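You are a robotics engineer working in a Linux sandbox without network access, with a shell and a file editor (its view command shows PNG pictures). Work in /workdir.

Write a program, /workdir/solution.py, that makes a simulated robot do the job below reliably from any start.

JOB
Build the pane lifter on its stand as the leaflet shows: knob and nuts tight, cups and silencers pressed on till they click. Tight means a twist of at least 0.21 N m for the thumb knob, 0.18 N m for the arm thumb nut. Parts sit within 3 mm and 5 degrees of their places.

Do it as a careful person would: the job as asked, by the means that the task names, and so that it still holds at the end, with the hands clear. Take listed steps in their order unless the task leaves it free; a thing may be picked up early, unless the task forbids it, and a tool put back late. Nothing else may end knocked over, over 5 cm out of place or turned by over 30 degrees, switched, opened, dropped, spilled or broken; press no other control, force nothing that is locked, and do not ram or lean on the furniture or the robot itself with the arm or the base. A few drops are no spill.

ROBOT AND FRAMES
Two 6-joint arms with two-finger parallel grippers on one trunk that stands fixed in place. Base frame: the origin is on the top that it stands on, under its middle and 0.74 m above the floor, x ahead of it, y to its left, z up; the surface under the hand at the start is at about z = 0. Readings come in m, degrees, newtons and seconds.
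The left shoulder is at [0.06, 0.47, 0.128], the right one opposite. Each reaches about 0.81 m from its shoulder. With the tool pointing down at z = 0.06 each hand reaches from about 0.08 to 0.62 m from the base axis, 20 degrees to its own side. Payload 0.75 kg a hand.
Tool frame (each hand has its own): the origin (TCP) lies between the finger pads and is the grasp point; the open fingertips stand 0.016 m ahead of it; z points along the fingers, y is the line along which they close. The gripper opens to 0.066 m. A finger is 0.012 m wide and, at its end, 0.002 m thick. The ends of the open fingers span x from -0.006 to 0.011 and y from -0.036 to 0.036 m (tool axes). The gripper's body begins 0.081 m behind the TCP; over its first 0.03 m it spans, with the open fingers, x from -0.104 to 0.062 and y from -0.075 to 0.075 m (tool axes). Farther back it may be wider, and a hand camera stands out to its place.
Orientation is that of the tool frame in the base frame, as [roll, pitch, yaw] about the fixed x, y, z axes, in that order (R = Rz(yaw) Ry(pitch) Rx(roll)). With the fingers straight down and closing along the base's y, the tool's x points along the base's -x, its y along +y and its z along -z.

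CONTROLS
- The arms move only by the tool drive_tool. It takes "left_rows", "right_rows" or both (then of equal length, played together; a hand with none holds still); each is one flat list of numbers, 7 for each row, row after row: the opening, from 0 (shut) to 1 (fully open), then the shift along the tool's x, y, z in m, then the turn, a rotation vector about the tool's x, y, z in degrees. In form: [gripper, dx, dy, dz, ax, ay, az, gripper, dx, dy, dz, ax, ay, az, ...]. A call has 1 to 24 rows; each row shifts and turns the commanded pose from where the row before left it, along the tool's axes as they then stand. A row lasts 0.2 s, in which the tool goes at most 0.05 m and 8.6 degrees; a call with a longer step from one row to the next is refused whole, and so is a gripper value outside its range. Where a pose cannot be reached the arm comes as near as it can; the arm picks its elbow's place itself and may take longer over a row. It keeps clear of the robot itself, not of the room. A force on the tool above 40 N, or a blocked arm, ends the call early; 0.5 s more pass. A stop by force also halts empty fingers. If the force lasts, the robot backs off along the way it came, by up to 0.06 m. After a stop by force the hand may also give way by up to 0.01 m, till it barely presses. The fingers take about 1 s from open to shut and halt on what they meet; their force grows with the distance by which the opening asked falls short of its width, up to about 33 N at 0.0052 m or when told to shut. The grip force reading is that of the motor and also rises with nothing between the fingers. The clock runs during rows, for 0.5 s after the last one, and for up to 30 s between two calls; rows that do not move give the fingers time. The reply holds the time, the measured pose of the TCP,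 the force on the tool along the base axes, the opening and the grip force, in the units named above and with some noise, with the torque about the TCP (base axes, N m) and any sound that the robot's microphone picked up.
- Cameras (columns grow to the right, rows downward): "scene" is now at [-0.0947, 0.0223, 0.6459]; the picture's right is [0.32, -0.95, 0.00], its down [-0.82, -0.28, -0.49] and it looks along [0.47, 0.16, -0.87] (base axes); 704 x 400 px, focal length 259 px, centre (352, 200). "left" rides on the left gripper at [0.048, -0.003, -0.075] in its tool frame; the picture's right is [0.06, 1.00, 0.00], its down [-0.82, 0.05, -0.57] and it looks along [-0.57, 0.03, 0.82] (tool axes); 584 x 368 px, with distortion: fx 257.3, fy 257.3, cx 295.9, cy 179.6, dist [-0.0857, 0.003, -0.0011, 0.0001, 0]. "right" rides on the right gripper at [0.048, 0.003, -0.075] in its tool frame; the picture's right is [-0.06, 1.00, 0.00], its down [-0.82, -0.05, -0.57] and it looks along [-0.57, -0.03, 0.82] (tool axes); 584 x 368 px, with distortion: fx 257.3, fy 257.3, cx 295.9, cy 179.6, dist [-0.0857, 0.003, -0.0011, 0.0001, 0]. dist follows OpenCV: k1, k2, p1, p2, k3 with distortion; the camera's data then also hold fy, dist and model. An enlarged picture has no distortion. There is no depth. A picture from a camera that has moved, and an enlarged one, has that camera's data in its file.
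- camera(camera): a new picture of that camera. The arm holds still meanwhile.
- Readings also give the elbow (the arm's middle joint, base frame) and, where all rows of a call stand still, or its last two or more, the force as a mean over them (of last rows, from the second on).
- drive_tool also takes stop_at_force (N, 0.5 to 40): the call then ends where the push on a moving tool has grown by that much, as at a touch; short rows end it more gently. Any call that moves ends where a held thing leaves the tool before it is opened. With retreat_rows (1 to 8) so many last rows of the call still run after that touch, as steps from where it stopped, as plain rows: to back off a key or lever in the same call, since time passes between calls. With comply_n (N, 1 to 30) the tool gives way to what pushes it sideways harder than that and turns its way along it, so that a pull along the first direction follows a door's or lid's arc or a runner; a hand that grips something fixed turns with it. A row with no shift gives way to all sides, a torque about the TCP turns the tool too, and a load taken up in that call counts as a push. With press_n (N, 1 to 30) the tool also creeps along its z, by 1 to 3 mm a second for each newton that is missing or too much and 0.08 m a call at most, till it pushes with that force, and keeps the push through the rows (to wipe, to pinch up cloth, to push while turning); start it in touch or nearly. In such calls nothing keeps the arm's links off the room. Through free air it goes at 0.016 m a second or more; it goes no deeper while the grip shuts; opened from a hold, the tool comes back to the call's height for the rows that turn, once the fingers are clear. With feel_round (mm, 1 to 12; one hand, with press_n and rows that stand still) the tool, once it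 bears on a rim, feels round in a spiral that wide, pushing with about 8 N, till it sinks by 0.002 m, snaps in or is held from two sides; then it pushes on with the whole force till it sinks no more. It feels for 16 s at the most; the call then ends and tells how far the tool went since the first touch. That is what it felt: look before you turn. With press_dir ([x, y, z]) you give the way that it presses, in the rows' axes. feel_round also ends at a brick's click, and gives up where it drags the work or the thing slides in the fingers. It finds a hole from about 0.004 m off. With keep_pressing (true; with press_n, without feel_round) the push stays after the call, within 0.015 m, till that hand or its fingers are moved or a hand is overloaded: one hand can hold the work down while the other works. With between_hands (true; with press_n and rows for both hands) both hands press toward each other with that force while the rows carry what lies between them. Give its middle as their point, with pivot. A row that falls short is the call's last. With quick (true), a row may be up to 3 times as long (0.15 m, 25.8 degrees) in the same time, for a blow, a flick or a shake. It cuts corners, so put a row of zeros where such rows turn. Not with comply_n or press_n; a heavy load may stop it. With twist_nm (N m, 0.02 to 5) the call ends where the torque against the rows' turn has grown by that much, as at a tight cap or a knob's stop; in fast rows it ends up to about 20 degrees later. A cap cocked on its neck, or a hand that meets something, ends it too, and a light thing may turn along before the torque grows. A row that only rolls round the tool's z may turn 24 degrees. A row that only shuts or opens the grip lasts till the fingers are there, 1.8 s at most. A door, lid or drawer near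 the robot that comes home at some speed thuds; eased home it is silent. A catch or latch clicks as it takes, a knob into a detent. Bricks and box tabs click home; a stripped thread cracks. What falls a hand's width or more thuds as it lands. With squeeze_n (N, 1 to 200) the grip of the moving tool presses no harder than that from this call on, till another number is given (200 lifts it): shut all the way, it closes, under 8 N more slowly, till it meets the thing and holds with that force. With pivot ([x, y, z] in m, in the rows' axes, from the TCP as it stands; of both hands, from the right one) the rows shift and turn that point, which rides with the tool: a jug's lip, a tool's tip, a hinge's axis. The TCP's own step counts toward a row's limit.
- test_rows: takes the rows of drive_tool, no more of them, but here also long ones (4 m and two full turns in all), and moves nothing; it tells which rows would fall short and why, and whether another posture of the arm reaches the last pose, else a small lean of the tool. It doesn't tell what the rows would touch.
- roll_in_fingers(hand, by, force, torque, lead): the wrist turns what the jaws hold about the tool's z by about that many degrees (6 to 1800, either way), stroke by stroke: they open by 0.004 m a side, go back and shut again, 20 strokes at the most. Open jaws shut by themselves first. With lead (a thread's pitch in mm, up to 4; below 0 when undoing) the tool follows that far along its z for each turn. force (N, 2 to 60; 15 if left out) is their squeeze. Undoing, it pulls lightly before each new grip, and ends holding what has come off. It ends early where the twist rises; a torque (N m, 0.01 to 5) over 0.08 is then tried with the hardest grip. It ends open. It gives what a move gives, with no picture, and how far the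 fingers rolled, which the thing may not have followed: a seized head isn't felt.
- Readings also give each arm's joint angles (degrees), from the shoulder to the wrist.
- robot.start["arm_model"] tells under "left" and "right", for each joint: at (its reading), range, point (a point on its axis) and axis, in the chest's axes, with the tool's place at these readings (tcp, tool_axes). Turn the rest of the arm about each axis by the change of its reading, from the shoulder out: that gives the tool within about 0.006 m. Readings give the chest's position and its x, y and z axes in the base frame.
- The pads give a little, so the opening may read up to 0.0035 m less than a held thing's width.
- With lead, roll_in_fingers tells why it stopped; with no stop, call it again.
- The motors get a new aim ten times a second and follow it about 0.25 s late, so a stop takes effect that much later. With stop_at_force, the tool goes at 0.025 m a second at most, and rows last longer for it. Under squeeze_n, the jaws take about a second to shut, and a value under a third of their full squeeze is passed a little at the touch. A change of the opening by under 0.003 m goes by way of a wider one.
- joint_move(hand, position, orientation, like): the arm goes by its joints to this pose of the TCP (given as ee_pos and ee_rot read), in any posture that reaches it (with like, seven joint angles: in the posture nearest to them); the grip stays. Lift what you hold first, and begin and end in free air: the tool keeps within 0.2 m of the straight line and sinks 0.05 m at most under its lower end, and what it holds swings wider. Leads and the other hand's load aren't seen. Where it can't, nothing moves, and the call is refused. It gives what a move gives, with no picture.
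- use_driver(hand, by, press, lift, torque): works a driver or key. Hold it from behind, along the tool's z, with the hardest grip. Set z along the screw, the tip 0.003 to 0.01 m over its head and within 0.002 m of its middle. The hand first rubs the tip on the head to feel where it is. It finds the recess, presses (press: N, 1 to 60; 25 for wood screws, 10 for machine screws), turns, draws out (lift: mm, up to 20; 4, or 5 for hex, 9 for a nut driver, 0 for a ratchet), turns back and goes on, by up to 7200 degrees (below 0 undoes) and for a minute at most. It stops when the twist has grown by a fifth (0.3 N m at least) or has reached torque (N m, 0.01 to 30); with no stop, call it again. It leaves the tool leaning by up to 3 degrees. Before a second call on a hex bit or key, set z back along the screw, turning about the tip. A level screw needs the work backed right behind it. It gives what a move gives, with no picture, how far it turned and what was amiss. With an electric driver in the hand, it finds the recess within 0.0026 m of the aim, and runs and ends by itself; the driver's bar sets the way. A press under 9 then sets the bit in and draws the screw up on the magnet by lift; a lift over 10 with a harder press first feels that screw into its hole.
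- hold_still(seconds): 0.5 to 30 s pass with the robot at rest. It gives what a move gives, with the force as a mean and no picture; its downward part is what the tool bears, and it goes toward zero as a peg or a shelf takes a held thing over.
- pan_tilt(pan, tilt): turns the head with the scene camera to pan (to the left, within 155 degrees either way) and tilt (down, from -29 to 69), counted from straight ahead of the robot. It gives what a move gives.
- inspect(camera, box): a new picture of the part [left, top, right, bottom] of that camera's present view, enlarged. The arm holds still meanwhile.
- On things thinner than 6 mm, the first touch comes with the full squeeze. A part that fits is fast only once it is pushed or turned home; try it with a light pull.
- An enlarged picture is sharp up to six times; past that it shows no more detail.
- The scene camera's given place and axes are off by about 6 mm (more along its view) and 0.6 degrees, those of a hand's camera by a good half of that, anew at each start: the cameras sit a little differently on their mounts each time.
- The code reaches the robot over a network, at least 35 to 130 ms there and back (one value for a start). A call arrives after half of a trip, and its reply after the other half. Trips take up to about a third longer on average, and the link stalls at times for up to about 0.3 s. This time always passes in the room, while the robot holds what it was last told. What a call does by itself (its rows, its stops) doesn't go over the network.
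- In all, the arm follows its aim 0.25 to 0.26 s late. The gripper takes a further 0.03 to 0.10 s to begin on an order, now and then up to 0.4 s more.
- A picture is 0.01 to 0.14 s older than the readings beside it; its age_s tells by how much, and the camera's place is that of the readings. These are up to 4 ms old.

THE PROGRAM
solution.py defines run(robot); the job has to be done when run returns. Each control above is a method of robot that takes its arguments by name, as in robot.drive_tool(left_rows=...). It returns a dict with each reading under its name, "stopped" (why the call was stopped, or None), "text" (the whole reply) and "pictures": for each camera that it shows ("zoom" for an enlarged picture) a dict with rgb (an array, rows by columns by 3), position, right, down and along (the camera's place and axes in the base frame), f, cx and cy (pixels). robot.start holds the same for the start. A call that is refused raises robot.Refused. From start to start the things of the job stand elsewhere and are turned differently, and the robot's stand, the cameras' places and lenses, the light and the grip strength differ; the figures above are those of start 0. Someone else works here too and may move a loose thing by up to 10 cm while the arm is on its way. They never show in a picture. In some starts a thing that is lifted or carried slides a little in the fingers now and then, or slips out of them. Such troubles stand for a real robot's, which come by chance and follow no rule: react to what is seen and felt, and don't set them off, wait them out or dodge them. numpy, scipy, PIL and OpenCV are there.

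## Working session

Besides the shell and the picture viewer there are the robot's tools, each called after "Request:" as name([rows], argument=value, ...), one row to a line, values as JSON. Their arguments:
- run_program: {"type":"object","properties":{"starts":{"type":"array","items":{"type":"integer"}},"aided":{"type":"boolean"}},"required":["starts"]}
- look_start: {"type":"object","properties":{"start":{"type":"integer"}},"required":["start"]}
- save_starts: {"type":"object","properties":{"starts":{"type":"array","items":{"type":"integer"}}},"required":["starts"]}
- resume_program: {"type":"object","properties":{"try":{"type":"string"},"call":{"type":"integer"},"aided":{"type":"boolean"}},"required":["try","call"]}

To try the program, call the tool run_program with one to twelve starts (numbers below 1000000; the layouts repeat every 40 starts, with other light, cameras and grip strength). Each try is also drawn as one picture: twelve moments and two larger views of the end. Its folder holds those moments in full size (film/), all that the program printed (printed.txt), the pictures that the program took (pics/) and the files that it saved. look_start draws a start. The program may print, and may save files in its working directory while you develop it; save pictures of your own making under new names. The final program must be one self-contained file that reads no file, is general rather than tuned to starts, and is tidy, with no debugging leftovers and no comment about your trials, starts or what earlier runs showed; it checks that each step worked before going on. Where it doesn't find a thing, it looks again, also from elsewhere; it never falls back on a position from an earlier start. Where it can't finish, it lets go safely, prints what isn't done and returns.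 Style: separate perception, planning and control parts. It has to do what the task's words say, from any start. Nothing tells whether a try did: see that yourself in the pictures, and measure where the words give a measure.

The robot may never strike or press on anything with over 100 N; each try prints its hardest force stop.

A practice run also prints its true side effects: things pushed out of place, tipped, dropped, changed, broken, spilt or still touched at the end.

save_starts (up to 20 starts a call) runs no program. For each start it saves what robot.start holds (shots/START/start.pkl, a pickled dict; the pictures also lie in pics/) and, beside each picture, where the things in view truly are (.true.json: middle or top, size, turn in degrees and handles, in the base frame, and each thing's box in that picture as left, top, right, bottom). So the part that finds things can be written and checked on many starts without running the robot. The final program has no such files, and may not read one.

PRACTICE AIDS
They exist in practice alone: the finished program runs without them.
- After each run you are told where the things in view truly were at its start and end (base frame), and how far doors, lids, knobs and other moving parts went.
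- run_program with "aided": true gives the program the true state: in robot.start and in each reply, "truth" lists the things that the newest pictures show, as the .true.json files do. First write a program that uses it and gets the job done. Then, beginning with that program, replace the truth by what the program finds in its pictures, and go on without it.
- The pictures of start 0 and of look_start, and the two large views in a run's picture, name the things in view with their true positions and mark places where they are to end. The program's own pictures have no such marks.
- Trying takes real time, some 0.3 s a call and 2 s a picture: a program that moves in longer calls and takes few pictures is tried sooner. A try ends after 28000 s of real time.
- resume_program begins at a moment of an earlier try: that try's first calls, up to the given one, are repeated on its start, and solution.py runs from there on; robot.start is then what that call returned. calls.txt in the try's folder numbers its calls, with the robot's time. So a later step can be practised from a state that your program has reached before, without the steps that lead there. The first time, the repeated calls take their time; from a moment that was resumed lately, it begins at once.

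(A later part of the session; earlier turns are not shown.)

```bash
cd /workdir; ls; wc -l parts/*.py dev/*.py; cat build.py; cat parts/a_geom.py parts/b_models.py
```

```text
build.py
dev
parts
pics
runs
shots
solution.py
src
start0
   256 parts/a_geom.py
   223 parts/b_models.py
   359 parts/c_vision.py
   333 parts/d_world.py
   407 parts/e_plan.py
   149 parts/f_control.py
   426 parts/g_job.py
   173 dev/ex0.py
    65 dev/hook.py
    30 dev/hook_survey.py
    37 dev/kin0.py
    28 dev/lib0.py
     4 dev/mkw.py
    14 dev/mont.py
    28 dev/ov.py
    31 dev/plan1.py
  2165 dev/prog.py
    91 dev/shapes0.py
     5 dev/show.py
     9 dev/sub.py
    17 dev/t1.py
    19 dev/t10.py
    23 dev/t11.py
    10 dev/t12.py
    56 dev/t13.py
    19 dev/t14.py
     7 dev/t15.py
    18 dev/t16.py
    34 dev/t17.py
    33 dev/t2.py
    52 dev/t3.py
    45 dev/t4.py
    15 dev/t5.py
    14 dev/t6.py
    22 dev/t7.py
    16 dev/t8.py
    59 dev/t9.py
    15 dev/v1.py
    27 dev/v2.py
    23 dev/v3.py
    24 dev/v4.py
    44 dev/view0.py
  5425 total
import glob,sys
def build(hook=None,out='solution.py'):
    s='\n\n'.join(open(f).read() for f in sorted(glob.glob('/workdir/parts/*.py')))
    open('/workdir/dev/prog.py','w').write(s)
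    if hook: s+='\n\n'+open(hook).read()
    if out: open('/workdir/'+out,'w').write(s)
if __name__=='__main__':
    a=sys.argv[1:]
    build(a[0] if a and a[0] not in('none','final') else None, None if not a or a[0]=='none' else 'solution.py')
"""Builds the pane lifter on its stand with two arms.

Geometry and models come first, then perception (World), planning (Planner), control (Hand) and the job (Job).
Lengths are in metres and angles in radians, unless a comment says otherwise.
"""
import math
from dataclasses import dataclass, field
from functools import cached_property, lru_cache, partial

import cv2
import numpy as np
from scipy.spatial import ConvexHull, cKDTree
from scipy.spatial.transform import Rotation

MM = 0.001
DEGREE = math.pi / 180
UP = np.array([0.0, 0.0, 1.0])


# ======================================================================================
# Rigid motions
# ======================================================================================

def turn(vector):
    return cv2.Rodrigues(np.array(vector, float))[0]


def turn_vector(matrix):
    sine = np.array([matrix[2, 1] - matrix[1, 2], matrix[0, 2] - matrix[2, 0], matrix[1, 0] - matrix[0, 1]]) / 2
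    angle = math.atan2(math.hypot(*sine), (matrix.trace() - 1) / 2)
    return sine / np.sinc(angle / math.pi) if angle < 3 else Rotation.from_matrix(matrix).as_rotvec()


def frame(position=(0.0, 0.0, 0.0), axes=None):
    pose = np.eye(4)
    pose[:3, 3] = position
    if axes is not None:
        pose[:3, :3] = axes
    return pose


def about_y(angle):
    cos, sin = math.cos(angle), math.sin(angle)
    return np.array([[cos, 0, sin], [0, 1, 0], [-sin, 0, cos]])


def about_z(angle):
    cos, sin = math.cos(angle), math.sin(angle)
    return np.array([[cos, -sin, 0], [sin, cos, 0], [0, 0, 1]])


def flat(x, y, z=0.0, yaw=0.0):
    return frame((x, y, z), about_z(yaw))


def inverse(pose):
    return frame(-pose[:3, :3].T @ pose[:3, 3], pose[:3, :3].T)


def apply(pose, points):
    return np.asarray(points, float) @ pose[:3, :3].T + pose[:3, 3]


def nudge(step):
    """A pose from three shifts and a rotation vector."""
    return frame(step[:3], turn(step[3:]))


def difference(start, end):
    """The step, in the axes of start, that leads to end."""
    change = inverse(start) @ end
    return np.r_[change[:3, 3], turn_vector(change[:3, :3])]


def adjoint(pose):
    """Carries a small step from the axes of pose into the axes around it."""
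    x, y, z = pose[:3, 3]
    result = np.zeros((6, 6))
    result[:3, :3] = result[3:, 3:] = pose[:3, :3]
    result[:3, 3:] = np.array([[0, -z, y], [z, 0, -x], [-y, x, 0]]) @ pose[:3, :3]
    return result


def shifted(pose, shift):
    return frame(pose[:3, 3] + shift, pose[:3, :3])


def turned(pose, rotation, point):
    """The pose turned by a rotation matrix about a point."""
    return frame(point - rotation @ point, rotation) @ pose


def heading(pose):
    return math.atan2(pose[1, 0], pose[0, 0])


def tilt(pose):
    return math.acos(np.clip(pose[2, 2], -1, 1))


def scatter(shift, spin, point=(0.0, 0.0, 0.0)):
    """The covariance of a pose that may shift (mm, per axis) and turn about a point (degrees, per axis)."""
    spread = adjoint(frame(point)) * np.r_[np.ones(3) * shift * MM, np.ones(3) * spin * DEGREE]
    return spread @ spread.T


def wrap(angle, period=2 * np.pi):
    return (angle + period / 2) % period - period / 2


def unit(vectors):
    return vectors / np.maximum(np.linalg.norm(vectors, axis=-1, keepdims=True), 1e-12)


# ======================================================================================
# Shapes
# ======================================================================================

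class Solid:
    """A convex piece, kept as corner points and bounding planes."""

    def __init__(self, corners):
        self.corners = np.array(corners, float)
        planes = np.unique(ConvexHull(self.corners).equations.round(7), axis=0)
        self.normals, self.offsets = planes[:, :3], planes[:, 3]
        self.middle = (self.corners.min(0) + self.corners.max(0)) / 2

    def skin(self, spacing):
        """Points that cover the surface, no farther apart than the spacing."""
        points = []
        for a, b, c in self.corners[ConvexHull(self.corners).simplices]:
            count = math.ceil(max(np.linalg.norm([b - a, c - a, c - b], axis=1)) / spacing * 2)
            i, j = np.triu_indices(count + 1)
            points.append(a + (np.outer(i, b - a) + np.outer(count - j, c - a)) / count)
        points = np.vstack(points)
        kept = np.unique(np.round(points / spacing), axis=0, return_index=True)[1]
        return np.vstack([self.corners, points[kept]])

    def hides(self, eye, rays, margin):
        """Which rays from the eye pass through this piece."""
        slope = self.normals @ rays.T
        slope[slope == 0] = 1e-12
        crossing = (margin - self.normals @ eye - self.offsets)[:, None] / slope
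        return np.where(slope < 0, crossing, 0).max(0) < np.where(slope > 0, crossing, 1).min(0)


def grazes(rays, balls):
    """Which rays from the origin (columns) pass through which balls (rows), each given as x, y, z and radius."""
    dots, lengths = balls[:, :3] @ rays.T, (rays * rays).sum(1)
    along = np.clip(dots / lengths, 0, 1)
    return along * (2 * dots - along * lengths) > (balls ** 2 @ (1, 1, 1, -1))[:, None]


def spread_out(counts):
    """For so many samples on each of several edges: the edge of each sample, and how far along it lies (0 to 1)."""
    counts = counts.astype(int)
    edge = np.repeat(np.arange(len(counts)), counts)
    return edge, (np.arange(len(edge)) - (np.cumsum(counts) - counts)[edge] + 0.5) / counts[edge]


def ball_around(points):
    middle = (points.min(0) + points.max(0)) / 2
    return np.r_[middle, np.linalg.norm(points - middle, axis=1).max() + 1 * MM]


class Shape:
    """Convex pieces with the edges that a camera can find on them. Sizes are given in mm."""

    def __init__(self):
        self.solids, self.lines, self.rings, self.cones = [], [], [], []

    def line(self, start, end):
        self.lines.append((np.array(start, float) * MM, np.array(end, float) * MM))
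        return self

    def outline(self, corners):
        for start, end in zip(corners, corners[1:] + corners[:1]):
            self.line(start, end)
        return self

    def ring(self, x, y, z, radius):
        self.rings.append(np.array([x, y, z, radius]) * MM)
        return self

    def hull(self, corners):
        self.solids.append(Solid(np.array(corners, float) * MM))
        return self

    def box(self, x0, x1, y0, y1, z0, z1, foot=True):
        plan = [(x0, y0), (x1, y0), (x1, y1), (x0, y1)]
        for z in (z0, z1) if foot else (z1,):
            self.outline([(x, y, z) for x, y in plan])
        return self.hull([(x, y, z) for x, y in plan for z in (z0, z1)])

    def cone(self, x, y, z0, z1, r0, r1=None, rims=(True, True), sides=True):
        r1 = r0 if r1 is None else r1
        angles = np.linspace(0, 2 * np.pi, 20, endpoint=False)
        for z, radius, seen in ((z0, r0, rims[0]), (z1, r1, rims[1])):
            if seen:
                self.ring(x, y, z, radius)
        if sides:
            self.cones.append(np.array([x, y, z0, z1, r0, r1]) * MM)
        return self.hull([(x + r * np.cos(a), y + r * np.sin(a), z) for z, r in ((z0, r0), (z1, r1)) for a in angles])

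    @cached_property
    def corners(self):
        return np.vstack([solid.corners for solid in self.solids])

    @cached_property
    def ball(self):
        return ball_around(self.corners)

    @cached_property
    def balls(self):
        return np.array([ball_around(solid.corners) for solid in self.solids])

    def skin(self, spacing):
        return np.vstack([solid.skin(spacing) for solid in self.solids])

    def distance(self, points, far):
        """How far the nearest of the points lies outside the shape, at most `far`."""
        points = points[np.all((points > self.corners.min(0) - far) & (points < self.corners.max(0) + far), axis=1)]
        return min((points @ solid.normals.T + solid.offsets).max(1).min(initial=far) for solid in self.solids)

    def hides(self, eye, points, margin):
        """Which of the points the shape, grown by a margin, hides from the eye."""
        rays, hidden = points - eye, np.zeros(len(points), bool)
        for solid, near in zip(self.solids, grazes(rays, self.balls - np.append(eye, 0))):
            near &= ~hidden
            if near.any():
                hidden[near] = solid.hides(eye, rays[near], margin)
        return hidden

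    def contours(self, eye):
        """The straight edges, and the lines along which the round sides turn away from the eye."""
        lines = list(self.lines)
        for x, y, z0, z1, r0, r1 in self.cones:
            cosine = (r0 + (r1 - r0) * (eye[2] - z0) / (z1 - z0)) / max(math.hypot(eye[0] - x, eye[1] - y), 1e-9)
            for side in (-1, 1) if abs(cosine) < 1 else ():
                angle = math.atan2(eye[1] - y, eye[0] - x) + side * math.acos(cosine)
                lines.append([(x + r * math.cos(angle), y + r * math.sin(angle), z) for z, r in ((z0, r0), (z1, r1))])
        return np.array(lines).reshape(-1, 2, 3)

    def edges(self, eye, pitch):
        """Points on the edges seen from the eye, about pitch radians apart, and the edges' directions."""
        starts, ends = self.contours(eye).transpose(1, 0, 2)
        line, share = spread_out(np.minimum(np.linalg.norm(unit(ends - eye) - unit(starts - eye), axis=1) / pitch, 60))
        rings = np.array(self.rings).reshape(-1, 4)
        counts = np.minimum(2 * np.pi * rings[:, 3] / np.linalg.norm(rings[:, :3] - eye, axis=1) / pitch, 72)
        ring, turns = spread_out(counts * (counts >= 5))
        cos, sin = np.cos(2 * np.pi * turns), np.sin(2 * np.pi * turns)
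        points = np.vstack([starts[line] + share[:, None] * (ends - starts)[line],
                            rings[ring, :3] + rings[ring, 3:] * np.array([cos, sin, 0 * cos]).T])
        tangents = np.vstack([unit(ends - starts)[line], np.array([-sin, cos, 0 * cos]).T])
        shown = ~self.hides(eye, points, -0.03 * MM)
        return points[shown], tangents[shown]
# ======================================================================================
# Models of the parts, the furniture and the gripper (mm, z up from the underside)
# ======================================================================================

@dataclass(eq=False)
class Kind:
    name: str
    shape: Shape
    colour: str
    painted: int                     # so many of the shape's first solids have that colour
    shade: tuple = (-9.0, 9.0)       # range of its brightness, as a logarithm of the table's
    count: int = 0                   # so many belong to the lifter
    is_round: bool = False
    grip_height: float = 0.0         # where on its axis the fingers hold it
    bite: float = 0.0                # how far the fingertips go past that point
    grip_width: float = 0.0
    pad: float = 3.5                 # where along the tool's x the pads hold it
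    rests: dict = field(default_factory=lambda: {"upright": np.eye(4)})

    def __post_init__(self):
        self.middle = np.mean([solid.middle for solid in self.shape.solids[:self.painted]], axis=0)
        self.radius = np.linalg.norm(self.shape.corners - self.middle, axis=1).max()
        self.grip_point = UP * self.grip_height * MM
        self.width = self.grip_width * MM
        self.span = 2 * self.shape.corners[:, 1].max()
        self.skin = self.shape.skin(5 * MM if self.count else max(6 * MM, self.radius / 11))
        inside = np.vstack([solid.middle + 0.6 * (solid.skin(self.radius / 3) - solid.middle)
                            for solid in self.shape.solids[:self.painted]])
        self.core = inside[::len(inside) // 60 + 1]

    def may_rest(self, **turns):
        """Adds other ways to lie on the table, each a rotation vector in degrees."""
        for name, vector in turns.items():
            pose = frame(axes=turn(np.radians(vector)))
            foot = apply(pose, self.middle) * (1, 1, 0) + UP * apply(pose, self.shape.corners)[:, 2].min()
            self.rests[name] = shifted(pose, -foot)
        return self


def stand_shape():
    shape = Shape().box(-59.8, 59.8, -74.8, 74.8, 0, 6.9)
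    shape.outline([(-54, -40.6, 6.9), (-39.3, -40.6, 6.9), (-39.3, 40.6, 6.9), (-54, 40.6, 6.9)])
    shape.cone(0, 0, 6.9, 34, 20, rims=(False, False), sides=False).cone(0, 0, 34, 49.4, 34)
    shape.cone(0, 0, 49.4, 92.6, 3.6, rims=(False, False))
    for side in (-1, 1):
        shape.cone(0, 22 * side, 49.4, 64, 2.4, rims=(False, False))
        for end in (-1, 1):
            shape.ring(47.4 * end, 62.5 * side, 8.3, 4.8).ring(47.4 * end, 62.5 * side, 8.3, 2)
    return shape


def beam_shape():
    shape = Shape().box(-117.8, 117.8, -16, 16, 0, 11.7).ring(0, 0, 11.7, 4.45)
    for end in (-1, 1):
        shape.ring(22 * end, 0, 11.7, 2.9).cone(STUD * end, 0, 11.7, 36, 2.7, rims=(False, True))
        for near, far in ((78, 84.5), (111.4, 117.8)):
            shape.box(near * end, far * end, -16, 16, 11.7, 15.3, foot=False)
    return shape


def ejector_shape():
    shape = Shape().box(-52.9, 52.9, -15.9, 15.9, 0, 22).ring(0, 0, 22, 4.4)
    for end in (-1, 1):
        shape.ring(22.1 * end, 0, 22, 2.95).ring(PORT * end, 0, 22, 4.17)
    return shape


def cross_arm_shape():
    shape = Shape().box(-72.9, 72.9, -12, 12, 0, 11.5).ring(0, 0, 11.5, 3.3)
    for end in (-1, 1):
        shape.cone(POST * end, 0, 11.5, 14.8, 8.9, sides=False).cone(POST * end, 0, 14.8, 50, 3.85, rims=(False, True))
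    return shape


def thumb_shape(radius, height, hub, neck, bore):
    shape = Shape().cone(0, 0, neck, height, radius).cone(0, 0, 0, neck, hub, rims=(True, False))
    return shape.ring(0, 0, height, bore).ring(0, 0, 0, bore)


def silencer_shape():
    shape = Shape().cone(0, 0, 9.2, 30, 7.9, rims=(True, False)).cone(0, 0, 0, 9.2, 3.9, rims=(True, False))
    return shape.cone(0, 0, 30, 31, 7.9, 6.9, rims=(True, False), sides=False)


def cup_shape():
    shape = Shape().cone(0, 0, 19.5, 29.5, 10.4, 19.8, rims=(False, False))
    shape.cone(0, 0, 29.5, 31, 19.8, rims=(False, True), sides=False)
    shape.cone(0, 0, 14.6, 19.5, 14.2, 10.4, rims=(True, False)).cone(0, 0, 12, 14.6, 10.4, 14.2, rims=(False, False))
    return shape.cone(0, 0, 0, 12, 9.9, rims=(True, False)).ring(0, 0, 0, 4.2)


def leaflet_shape():
    """A sheet that leans back from its foot on the y axis, cut in strips so that each has a height of its own."""
    shape = Shape().outline([(0, -210, 0), (0, 210, 0), (135, 210, 265), (135, -210, 265)])
    for low in np.arange(8) / 8:
        shape.hull([(135 * s + x, y, 265 * s) for s in (low, low + 1 / 8) for y in (-210, 210) for x in (0, 6)])
    return shape.hull([(135, y, z) for y in (-200, 200) for z in (0, 255)] + [(195, y, 0) for y in (-200, 200)])


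@lru_cache(maxsize=32)
def finger_shape(width):
    """Both fingers in the tool frame; each section is (z, x from, x to, y from, y to), y counted from the opening."""
    sections = [(15, -0.4, 9.3, 0, 2), (-25, -15.5, 17.4, 4.2, 19.3), (-47, -25, 28, 6.5, 27), (-81, -27, 28, 8, 28)]
    shape, half = Shape(), width / MM / 2
    for side in (-1, 1):
        for pair in zip(sections, sections[1:]):
            shape.hull([(x, side * (half + y), z) for z, *span in pair for x in span[:2] for y in span[2:]])
        shape.line((9.3, side * half, 15), (-0.4, side * half, 15))
        shape.line((-0.4, side * half, 15), (-22.7, side * (half + 6.3), -45))
        shape.line((9.3, side * (half + 2), 15), (17.4, side * (half + 19.3), -25))
    return shape


STUD, PORT, POST = 97.8, 41.2, 60.0      # mm from the middle: the beam's studs, the ejector's ports, an arm's posts
BLACK, METAL, WHITE = (-9.0, -0.75), (-0.9, 0.5), (-0.3, 9.0)
FLIP = {"inverted": (0, 180, 0)}

STAND = Kind("stand", stand_shape(), "neutral", 1, BLACK)
LEAFLET = Kind("leaflet", leaflet_shape(), "neutral", 8, WHITE)
HOLDER = Kind("holder", Shape().box(-45, 45, -15, 15, 0, 12), "neutral", 1, BLACK)
BEAM = Kind("main beam", beam_shape(), "neutral", 1, METAL, 1, False, 6, 3.5, 32)
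EJECTOR = Kind("ejector", ejector_shape(), "blue", 1, count=1, grip_height=10, bite=4, grip_width=32)
CROSS_ARM = Kind("cross arm", cross_arm_shape(), "red", 1, count=2, grip_height=8, bite=2, grip_width=24)
KNOB = Kind("thumb knob", thumb_shape(15.8, 19, 10, 7.6, 4.1), "neutral", 1, BLACK, 1, True, 12, 3, 30.5, 1.5)
NUT = Kind("thumb nut", thumb_shape(13, 16, 9, 6.9, 3.25), "neutral", 1, METAL, 2, True, 11, 3, 24.5, 1.5)
SILENCER = Kind("silencer", silencer_shape(), "neutral", 1, WHITE, 2, True, 17, 3, 15.5)
SLEEVE = Kind("sleeve", Shape().cone(0, 0, 0, 24, 8.85).ring(0, 0, 24, 4.4).ring(0, 0, 0, 4.4), "yellow", 1,
              count=4, is_round=True, grip_height=12, bite=3, grip_width=17)
CUP = Kind("suction cup", cup_shape(), "neutral", 4, BLACK, 4, True, 30, 20, 34.5)

KNOB.may_rest(lying=(0, 52, 0), edge=(0, 90, 0), **FLIP)
NUT.may_rest(lying=(0, 60, 0), edge=(0, 90, 0), **FLIP)
SILENCER.may_rest(lying=(0, 90, 0), **FLIP)
SLEEVE.may_rest(lying=(0, 90, 0))
CUP.may_rest(lying=(0, 71, 0), **FLIP)
EJECTOR.may_rest(lying=(90, 0, 0))
CROSS_ARM.may_rest(lying=(90, 0, 0))
BEAM.may_rest(lying=(90, 0, 0))
KINDS = (STAND, HOLDER, BEAM, EJECTOR, CROSS_ARM, KNOB, NUT, SILENCER, SLEEVE, CUP)

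GRIPPER_BODY = (Shape().box(-28, 28, -75, 75, -106, -81).box(38, 62, -11, 11, -92, -70).box(28, 50, -11, 11, -106, -85)
                .box(-104, -28, -28, 28, -150, -102).box(-32, 28, -28, 28, -215, -106))
POLE = Kind("pole", Shape().cone(0, 0, 0, 16, 54).cone(0, 0, 16, 60, 42).hull(
    [(x + dx, dy, z) for x, z in ((0, 60), (-230, 400)) for dx in (-30, 30) for dy in (-30, 30)]), "neutral", 3)
ARM_BASE = Kind("arm base", Shape().cone(0, 0, 0, 20, 108).cone(0, 0, 20, 82, 72).cone(0, 0, 82, 165, 58)
                .box(-200, -60, -52, 52, 0, 62), "neutral", 4)
FINGERTIP = 15 * MM                      # the fingertips stand so far ahead of the TCP
FULL_OPENING = 66 * MM


class Linkage:
    """The kinematics of one arm: waist, shoulder, elbow and a wrist whose three axes meet in a point."""

    MASSES = np.array([0.8, 0.3, 0.5, 0.7])      # upper arm, elbow, forearm and hand, in kg

    def __init__(self, model, chest):
        real = [0, 1, 3, 4, 5, 6]
        points = np.array(model["point"])[real] + chest
        self.shoulder = points[1]
        self.upper = np.linalg.norm(points[2] - points[1])
        self.fore = np.linalg.norm(points[4] - points[2])
        self.hand = np.linalg.norm(np.add(model["tcp"], chest) - points[4])
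        upper = points[2] - points[1]
        self.crank = math.atan2(np.cross(UP, upper) @ model["axis"][1], upper[2]) - math.radians(model["at"][1])
        mirror = np.sign(model["axis"][0][2])
        self.signs = np.array([mirror, 1, 1, mirror, 1, mirror])
        self.low, self.high = np.radians(model["range"])[real].T

    def from_readings(self, degrees):
        return np.radians(np.delete(degrees, 2)) * self.signs

    def to_readings(self, joints):
        return np.insert(np.degrees(joints * self.signs), 2, 0.0).tolist()

    def chain(self, joints):
        """The tool's pose, and a point on each joint's axis with that axis."""
        waist = about_z(joints[0])
        elbow = self.shoulder + self.upper * waist @ about_y(joints[1] + self.crank)[:, 2]
        forearm = waist @ about_y(joints[1] + joints[2])
        wrist = elbow + self.fore * forearm[:, 2]
        hand = forearm @ about_z(joints[3]) @ about_y(joints[4])
        points = np.array([self.shoulder, self.shoulder, elbow, wrist, wrist, wrist])
        axes = np.array([UP, waist[:, 1], waist[:, 1], forearm[:, 2], hand[:, 1], hand[:, 2]])
        return frame(wrist + self.hand * hand[:, 2], hand @ about_z(joints[5])), points, axes

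    def forward(self, joints):
        return self.chain(joints)[0]

    def stretch(self, pose):
        """How far the wrist lies from the shoulder, as a share of the arm's length."""
        return np.linalg.norm(pose[:3, 3] - self.hand * pose[:3, 2] - self.shoulder) / (self.upper + self.fore)

    def inverse(self, pose):
        """The joint angles for a pose of the tool, elbow up, or None where it lies out of reach."""
        x, y, z = pose[:3, 3] - self.hand * pose[:3, 2] - self.shoulder
        span = math.hypot(x, y, z)
        cosine = (span ** 2 - self.upper ** 2 - self.fore ** 2) / (2 * self.upper * self.fore)
        if abs(cosine) >= 1:
            return None
        bend = math.acos(cosine)
        upper = math.acos(z / span) - math.atan2(self.fore * math.sin(bend), self.upper + self.fore * cosine)
        waist = math.atan2(y, x)
        rest = (about_z(waist) @ about_y(upper + bend)).T @ pose[:3, :3]
        return np.array([waist, upper - self.crank, bend + self.crank, math.atan2(rest[1, 2], rest[0, 2]),
                         math.acos(np.clip(rest[2, 2], -1, 1)), math.atan2(rest[2, 1], -rest[2, 0])])

    def allows(self, joints, margin=0.0):
        return joints is not None and np.all(joints > self.low + margin) and np.all(joints < self.high - margin)

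    def weight(self, joints):
        """The torque of the arm's own weight about each joint."""
        pose, points, axes = self.chain(joints)
        shoulder, elbow, wrist = points[0], points[2], points[3]
        places = np.array([(shoulder + elbow) / 2, (2 * elbow + wrist) / 3, (elbow + 4 * wrist) / 5,
                           (wrist + pose[:3, 3]) / 2])
        borne = np.array([[1, 1, 1, 1]] * 2 + [[0, 1, 1, 1]] + [[0, 0, 0, 1]] * 3) * self.MASSES
        lever = borne @ places - borne.sum(1)[:, None] * points
        return 9.81 * (lever[:, 0] * axes[:, 1] - lever[:, 1] * axes[:, 0])

    def pushing(self, joints, force):
        """The torque about each joint that pushes the tool down with a force."""
        pose, points, axes = self.chain(joints)
        return force * (np.cross(pose[:3, 3] - points, -UP) * axes).sum(1)
```

```bash
cd /workdir; cat parts/c_vision.py
```

```text
# ======================================================================================
# Perception: one picture
# ======================================================================================

def camera_pose(picture):
    axes = np.c_[picture["right"], picture["down"], picture["along"]]
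    return frame(picture["position"], Rotation.from_matrix(axes).as_matrix())


class View:
    """A picture freed of distortion, with its colours judged against the green of the table."""

    def __init__(self, picture):
        self.given_pose = camera_pose(picture)
        self.focal = picture["f"]
        self.centre = np.array([picture["cx"], picture["cy"]]) - 0.5
        self.size = np.array(picture["rgb"].shape[1::-1])
        self.rgb = self.undistorted(picture)
        smooth = cv2.GaussianBlur(self.rgb.astype(np.float32), (0, 0), 0.8)
        logs = np.log(smooth + 6)
        cast = (logs[..., 0] + logs[..., 2]) / 2 - logs[..., 1]
        warmth = (logs[..., 0] - logs[..., 2]) / 2
        shade = logs.mean(2)
        green = (cast < -0.13) & (cast > -0.4) & (np.abs(warmth) < 0.22) & (shade > 4.1)
        if green.sum() < 200:
            green = cast <= np.quantile(cast, 0.05)
        level = np.median(shade[green])
        cast, warmth, self.shade = cast - np.median(cast[green]), warmth - np.median(warmth[green]), shade - level
        plain = np.abs(warmth) < 0.28
        self.colours = {"red": (warmth >= 0.28) & (cast > 0.3), "yellow": (warmth >= 0.28) & (cast < 0.15),
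                        "blue": warmth <= -0.28, "neutral": plain & ((cast > 0.115) | (self.shade < -0.95))}
        self.table = (np.abs(warmth) < 0.11) & ~self.colours["neutral"]
        tones = np.sqrt(smooth * (160 / math.exp(level)) + 6)
        self.tones = (2 * tones - tones.mean(2, keepdims=True)).astype(np.float32)

    def undistorted(self, picture):
        if "dist" not in picture:
            return picture["rgb"]
        ideal = np.array([[self.focal, 0, self.centre[0]], [0, self.focal, self.centre[1]], [0, 0, 1]])
        lens = ideal.copy()
        lens[1, 1] = picture.get("fy", self.focal)
        maps = cv2.initUndistortRectifyMap(lens, np.array(picture["dist"], float), None, ideal,
                                           tuple(self.size.tolist()), cv2.CV_32FC1)
        return cv2.remap(picture["rgb"], *maps, cv2.INTER_CUBIC, borderMode=cv2.BORDER_REPLICATE)

    def project(self, points):
        return points[..., :2] / np.maximum(points[..., 2:], 4 * MM) * self.focal + self.centre

    def contains(self, points, border=3):
        pixels = self.project(points)
        return (points[:, 2] > 20 * MM) & np.all((pixels > border) & (pixels < self.size - 1 - border), axis=1)

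    def on_level(self, camera, pixels, height):
        """Where the sight lines through the pixels meet a level plane."""
        rays = np.c_[(np.atleast_2d(pixels) - self.centre) / self.focal, np.ones(np.size(pixels) // 2)] @ camera[:3, :3].T
        return camera[:3, 3] + rays * (height - camera[2, 3]) / np.minimum(rays[:, 2:], -0.05)

    def motion(self, pose, points):
        """How the pixels of a shape's points move with a small step of its pose."""
        seen = apply(pose, points)
        slopes = np.zeros((len(points), 2, 3))
        slopes[:, 0, 0] = slopes[:, 1, 1] = 1
        slopes[:, :, 2] = -seen[:, :2] / seen[:, 2:]
        slopes = slopes * (self.focal / seen[:, 2, None, None]) @ pose[:3, :3]
        return np.concatenate([slopes, np.cross(points[:, None], slopes)], axis=2)

    def paint(self, mask, solids, pose, corner=(0, 0)):
        """Fills the outline of the solids in a mask whose top left pixel is the given corner of the picture."""
        for solid in solids:
            points = apply(pose, solid.corners)
            if points[:, 2].max() > 20 * MM:
                pixels = np.clip(self.project(points) - corner, -2e4, 2e4)
                cv2.fillConvexPoly(mask, cv2.convexHull(np.round(pixels * 8).astype(np.int32)), 1, shift=3)
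        return mask

    def nearest_edges(self, pixels, normals, reach):
        """The distance along each normal to the likeliest edge within reach, and how clear that edge is."""
        steps = np.arange(-math.ceil(reach) - 1, math.ceil(reach) + 1.1, 0.5)
        across = pixels[:, None] + steps[:, None] * normals[:, None]
        profile = 0
        for side in (-1.2, 0, 1.2):
            grid = (across + side * normals[:, None, ::-1] * (-1, 1)).astype(np.float32)
            profile = profile + cv2.remap(self.tones, grid, None, cv2.INTER_CUBIC, borderMode=cv2.BORDER_REPLICATE) / 3
        slope, steps = np.linalg.norm(profile[:, 2:] - profile[:, :-2], axis=2), steps[1:-1]
        peaks = np.zeros(slope.shape, bool)
        peaks[:, 1:-1] = (slope[:, 1:-1] >= slope[:, 2:]) & (slope[:, 1:-1] > slope[:, :-2])
        merit = peaks * slope / (slope + 0.8) * np.exp(-(steps / reach) ** 2)
        best = np.clip(merit.argmax(1), 1, len(steps) - 2)
        before, top, after = (slope[np.arange(len(pixels)), best + k] for k in (-1, 0, 1))
        offsets = steps[best] + 0.25 * np.clip((before - after) / np.minimum(before - 2 * top + after, -1e-6), -1, 1)
        return offsets, peaks.any(1) * np.clip((top - 0.15) / 0.6, 0, 1)

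    def edge_maps(self, low, high, blur):
        """For eight directions, how near each pixel of a window is to an edge that faces that way."""
        window = self.tones[low[1]:high[1], low[0]:high[0]]
        dx, dy = (cv2.Sobel(window, cv2.CV_32F, *order) / 8 for order in ((1, 0), (0, 1)))
        xx, xy, yy = (dx * dx).sum(2), (dx * dy).sum(2), (dy * dy).sum(2)
        maps = []
        for angle in np.arange(8) * math.pi / 8:
            cos, sin = math.cos(angle), math.sin(angle)
            energy = np.maximum(cos * cos * xx + 2 * cos * sin * xy + sin * sin * yy, 0)
            strength = (energy / (energy + 0.15) * (energy / (xx + yy + 1e-9)) ** 4).astype(np.float32)
            maps.append(cv2.GaussianBlur(cv2.dilate(strength, np.ones((blur, blur), np.uint8)), (0, 0), blur / 3))
        return np.array(maps)


@dataclass
class Match:
    pose: np.ndarray          # of the shape, in the camera's frame
    information: np.ndarray   # how sharply the edges fix a step of that pose
    pull: np.ndarray          # and how they still pull on it
    quality: float            # the share of the expected edge points that were found
    points: int


class Matcher:
    """Lays a shape on a picture by its edges. Poses are in the camera's frame; screens are (shape, pose, margin)."""

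    ENOUGH = 10

    def __init__(self, view, shape, screens=()):
        self.view, self.shape, self.screens = view, shape, screens
        self.balls = np.array([(*apply(pose, screen.ball[:3]), screen.ball[3]) for screen, pose, _ in screens]).reshape(-1, 4)

    def visible(self, pose, points):
        seen = apply(pose, points)
        shown = self.view.contains(seen)
        for (shape, place, margin), near in zip(self.screens, grazes(seen, self.balls).any(1)):
            if near and shown.any():
                back = inverse(place)
                shown[shown] = ~shape.hides(back[:3, 3], apply(back, seen[shown]), margin)
        return shown

    def samples(self, pose, spacing=3.5):
        """Edge points of the shape that should show, their pixels and the edges' normals in the picture."""
        points, tangents = self.shape.edges(inverse(pose)[:3, 3], spacing / self.view.focal)
        shown = self.visible(pose, points)
        points, tangents = points[shown], tangents[shown]
        pixels = self.view.project(apply(pose, points))
        along = unit(self.view.project(apply(pose, points + 0.1 * MM * tangents)) - pixels)
        return points, pixels, along[:, ::-1] * (1, -1)

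    def search(self, pose, covariance):
        """Tries a grid of poses along the three ways in which the outline may have moved most."""
        points, pixels, normals = self.samples(pose)
        if len(points) < self.ENOUGH:
            return None
        every = len(points) // 160 + 1
        points, pixels, normals = points[::every], pixels[::every], normals[::every]
        root = np.linalg.cholesky(covariance)
        motion = self.view.motion(pose, points).reshape(-1, 6) @ root
        _, spreads, ways = np.linalg.svd(motion, full_matrices=False)
        spreads, ways = spreads[:3] / math.sqrt(len(points)), ways[:3]
        if spreads[0] < 1.2:
            return pose
        step = max(1.5, np.prod(np.maximum(spreads, 1.5)) ** (1 / 3) / 4, spreads[0] / 16)
        axes = [np.arange(-int(3 * spread / step), int(3 * spread / step) + 1) * step / spread for spread in spreads]
        grid = np.stack(np.meshgrid(*axes), -1).reshape(-1, 3)
        grid = grid[(grid ** 2).sum(1) < 10]
        moved = np.round(pixels.ravel() + grid @ ways @ motion.T).astype(np.int32).reshape(len(grid), -1, 2)
        moved = np.clip(moved, 0, self.view.size - 1)
        low, high = np.maximum(moved.min((0, 1)) - 4, 0), moved.max((0, 1)) + 5
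        maps = self.view.edge_maps(low, high, round(step))
        facing = np.round(np.arctan2(normals[:, 1], normals[:, 0]) * 8 / math.pi).astype(int) % 8
        scores = maps[facing, moved[..., 1] - low[1], moved[..., 0] - low[0]].mean(1) - 0.006 * (grid ** 2).sum(1)
        return pose @ nudge(root @ (grid[scores.argmax()] @ ways))

    def fit(self, expected, covariance):
        """The best pose near the expected one, or None where too little of the shape shows."""
        pose = self.search(expected, covariance)
        if pose is None:
            return None
        prior = np.linalg.inv(covariance)
        moved = math.inf
        for reach in (3, 2, 2) if pose is expected else (5, 3, 2, 2):
            if moved > 1.5:
                points, first, normals = self.samples(pose)
                if len(points) < self.ENOUGH:
                    return None
            pixels = self.view.project(apply(pose, points))
            offsets, clarity = self.view.nearest_edges(pixels, normals, reach)
            targets = pixels + normals * offsets[:, None]
            slopes = np.einsum("ni,nij->nj", normals, self.view.motion(pose, points))
            for _ in range(3):
                errors = ((targets - pixels) * normals).sum(1)
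                weights = 3 / (1 + len(points) / 80) * clarity / (1 + (3 * errors / reach) ** 2) ** 2
                information = slopes.T @ (slopes * weights[:, None])
                pull = slopes.T @ (weights * errors)
                step = np.linalg.solve(information + prior, pull + prior @ difference(pose, expected))
                pose = pose @ nudge(step)
                pixels = self.view.project(apply(pose, points))
            moved = np.abs(pixels - first).max()
        quality = np.mean((np.abs(errors) < 1) & (clarity > 0.25))
        return Match(pose, information, pull - information @ step, quality, len(points))

    def share(self, mask, pose, points):
        """The share of the points that fall on a mask, or None where most of them are hidden."""
        shown = self.visible(pose, points)
        if shown.mean() < 0.3:
            return None
        columns, rows = np.round(self.view.project(apply(pose, points[shown]))).astype(int).T
        return mask[rows, columns].mean()


@dataclass
class Sighting:
    kind: Kind
    rest: str
    pose: np.ndarray          # in the base frame
    score: float
    match: Match = None


class Finder:
    """Finds things that lie on the table: patches of colour are compared with each kind's outline, then its edges."""

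    SURE, LIKELY = 1.33, 1.05

    def __init__(self, view, camera, screens):
        self.view, self.camera, self.screens = view, camera, screens
        self.to_camera = inverse(camera)
        self.taken = np.zeros(view.size[::-1], np.uint8)
        for shape, pose, _ in screens:
            view.paint(self.taken, shape.solids, pose)

    def masks(self):
        """The masks of each colour. Dark things are also taken alone, and parted where they only touch."""
        free = cv2.dilate(self.taken, np.ones((3, 3), np.uint8)) == 0
        neutral, dark = self.view.colours["neutral"], self.view.shade < -0.6
        pixel = self.camera[2, 3] / self.view.focal / max(-self.camera[2, 2], 0.5)
        masks = [(colour, mask, 0) for colour, mask in self.view.colours.items()]
        masks += [("neutral", neutral & ~dark, 0), ("neutral", neutral & dark, 0), ("neutral", neutral & dark, 20 * MM),
                  ("yellow", self.view.colours["yellow"], 12 * MM)]
        for colour, mask, neck in masks:
            disc = cv2.getStructuringElement(cv2.MORPH_ELLIPSE, (int(np.clip(neck / pixel / 2, 1, 20)) * 2 + 1,) * 2)
            yield colour, cv2.morphologyEx((mask & free).astype(np.uint8), cv2.MORPH_OPEN, disc)

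    def patches(self):
        """Connected patches of one colour with table around them, as (colour, corner, mask)."""
        for colour, mask in self.masks():
            _, labels, boxes, _ = cv2.connectedComponentsWithStats(mask)
            for label, (left, top, width, height, area) in enumerate(boxes[1:], 1):
                low, high = np.array([left, top]), np.array([left + width, top + height])
                if area < 40 or low.min() < 1 or np.any(high >= self.view.size):
                    continue
                border = max(width, height) // 2 + 4
                low, high = np.maximum(low - border, 0), high + border
                window = np.s_[low[1]:high[1], low[0]:high[0]]
                patch = (labels[window] == label).astype(np.uint8)
                cv2.drawContours(patch, cv2.findContours(patch, cv2.RETR_EXTERNAL, cv2.CHAIN_APPROX_SIMPLE)[0], -1, 1, -1)
                around = cv2.dilate(patch, np.ones((9, 9), np.uint8)) > patch
                if self.view.table[window][around].mean() > 0.3 and self.taken[window][patch > 0].mean() < 0.5:
                    yield colour, low, patch

    def overlap(self, kind, pose, corner, patch):
        """How well the kind's outline covers the patch. Its bare metal may mirror the table, so that does not count."""
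        pose = self.to_camera @ pose
        painted = self.view.paint(np.zeros_like(patch), kind.shape.solids[:kind.painted], pose, corner)
        bare = self.view.paint(np.zeros_like(patch), kind.shape.solids[kind.painted:], pose, corner) & patch
        return ((painted | bare) & patch).sum() / (painted | patch).sum()

    def best_outline(self, kind, rest, corner, patch):
        """The place and turn in which the kind, resting that way, covers the patch best."""
        pixels = np.argwhere(patch)[:, ::-1] + corner
        middle = apply(kind.rests[rest], kind.middle)
        spots = self.view.on_level(self.camera, pixels[::len(pixels) // 200 + 1], middle[2])
        size = math.sqrt(len(pixels)) / self.view.focal * np.linalg.norm(spots.mean(0) - self.camera[:3, 3])
        if not 0.4 < size / kind.radius < 2.6:
            return None
        way = np.linalg.eigh(np.cov(spots[:, :2].T))[1][:, 1]
        upright = abs(kind.rests[rest][2, 2]) > 0.99
        turns = np.arange(1 if upright and kind.is_round else 6 if upright else 12) * math.pi / 6
        turns = turns + math.atan2(way[1], way[0])
        if kind is STAND:
            turns = wrap(turns, math.pi)      # its label faces the robot
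        poses = [flat(*spots.mean(0)[:2], 0, yaw) @ kind.rests[rest] for yaw in turns]
        return max((Sighting(kind, rest, pose, self.overlap(kind, pose, corner, patch)) for pose in poses),
                   key=lambda sighting: sighting.score)

    def confirm(self, sighting, corner, patch):
        """Fits the sighting's edges and scores it by outline, edges and brightness."""
        kind = sighting.kind
        pixel = np.linalg.norm(sighting.pose[:3, 3] - self.camera[:3, 3]) / self.view.focal / MM
        slack = pixel + 0.06 * kind.radius / MM
        covariance = table_scatter(kind.rests[sighting.rest], (slack, slack, 0.3), (0.5, 0.5, 6))
        sighting.match = Matcher(self.view, kind.shape, self.screens).fit(self.to_camera @ sighting.pose, covariance)
        if sighting.match is None:
            sighting.score = 0
            return sighting
        sighting.pose = self.camera @ sighting.match.pose
        sighting.score = (sighting.match.quality + 0.6 * self.overlap(kind, sighting.pose, corner, patch)
                          + 0.12 * (sighting.rest == "upright"))
        return sighting

    def name(self, kinds, corner, patch):
        """The best sighting for a patch. Other rests are tried only where nothing upright fits it well."""
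        shade = np.median(self.view.shade[tuple((np.argwhere(patch) + corner[::-1]).T)])
        kinds = [kind for kind in kinds if kind.shade[0] - 0.15 < shade < kind.shade[1] + 0.15]
        best = Sighting(None, None, None, 0.0)
        for upright in (True, False):
            guesses = [self.best_outline(kind, rest, corner, patch)
                       for kind in kinds for rest in kind.rests if (rest == "upright") == upright]
            guesses = sorted((guess for guess in guesses if guess and guess.score > 0.45), key=lambda guess: -guess.score)
            best = max([best] + [self.confirm(guess, corner, patch) for guess in guesses[:6]], key=lambda one: one.score)
            if best.score > self.SURE:
                break
        return best

    def find(self, kinds, wanted):
        """Sightings of the given kinds whose places pass the test `wanted`."""
        found, unsure = [], []

        def claim(sighting):
            outline = self.view.paint(np.zeros_like(self.taken), sighting.kind.shape.solids, sighting.match.pose)
            if self.taken[outline > 0].mean() < 0.4:
                self.taken |= outline
                found.append(sighting)

        for colour, corner, patch in self.patches():
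            if wanted(self.view.on_level(self.camera, np.argwhere(patch).mean(0)[::-1] + corner, 10 * MM)[0]):
                sighting = self.name([kind for kind in kinds if kind.colour == colour], corner, patch)
                if sighting.score > self.SURE:
                    claim(sighting)
                elif sighting.score > self.LIKELY:
                    unsure.append(sighting)
        for sighting in sorted(unsure, key=lambda one: -one.score):
            claim(sighting)
        return found

    def find_leaflet(self):
        """Tries places for the leaflet's foot, which has paper above it and table before and beside it."""
        along = np.linspace(-0.195, 0.195, 12)
        on_paper = [(0.006, y, 0.012) for y in along] + [(0.015, y, 0.03) for y in (-0.2, 0.2)] * 2
        on_table = [(-0.012, y, 0) for y in along] + [(x, y, 0) for x in (0.005, 0.015, 0.025) for y in (-0.23, 0.23)]
        paper = self.view.colours["neutral"] & (self.view.shade > -0.2)
        places = np.mgrid[0.2:0.8:0.01, -0.45:0.45:0.01, 0:1].reshape(3, -1).T
        best = Sighting(LEAFLET, "upright", np.eye(4), 0.0)
        for yaw in np.arange(-24, 25, 3) * DEGREE:
            votes = []
            for marks, mask in ((on_paper, paper), (on_table, self.view.table)):
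                pixels = self.view.project(apply(self.to_camera, places[:, None] + apply(flat(0, 0, 0, yaw), marks)))
                pixels = np.clip(np.round(pixels).astype(int), 0, self.view.size - 1)
                votes.append(mask[pixels[..., 1], pixels[..., 0]].mean(1))
            scores = votes[0] * votes[1]
            if scores.max() > best.score:
                best.pose, best.score = flat(*places[scores.argmax()], yaw), scores.max()
        if best.score > 0.6:
            covariance = scatter(np.array([8, 8, 0.5]), np.array([0.5, 3, 2]))
            best.match = Matcher(self.view, LEAFLET.shape, self.screens).fit(self.to_camera @ best.pose, covariance)
        if best.match is None:
            return None
        best.pose = self.camera @ best.match.pose
        return best


def table_scatter(rest, shift, spin):
    """The covariance, in its own axes, of a thing that rests that way and may shift and turn in the table's axes."""
    back = adjoint(inverse(rest))
    return back @ scatter(np.array(shift), np.array(spin)) @ back.T
```

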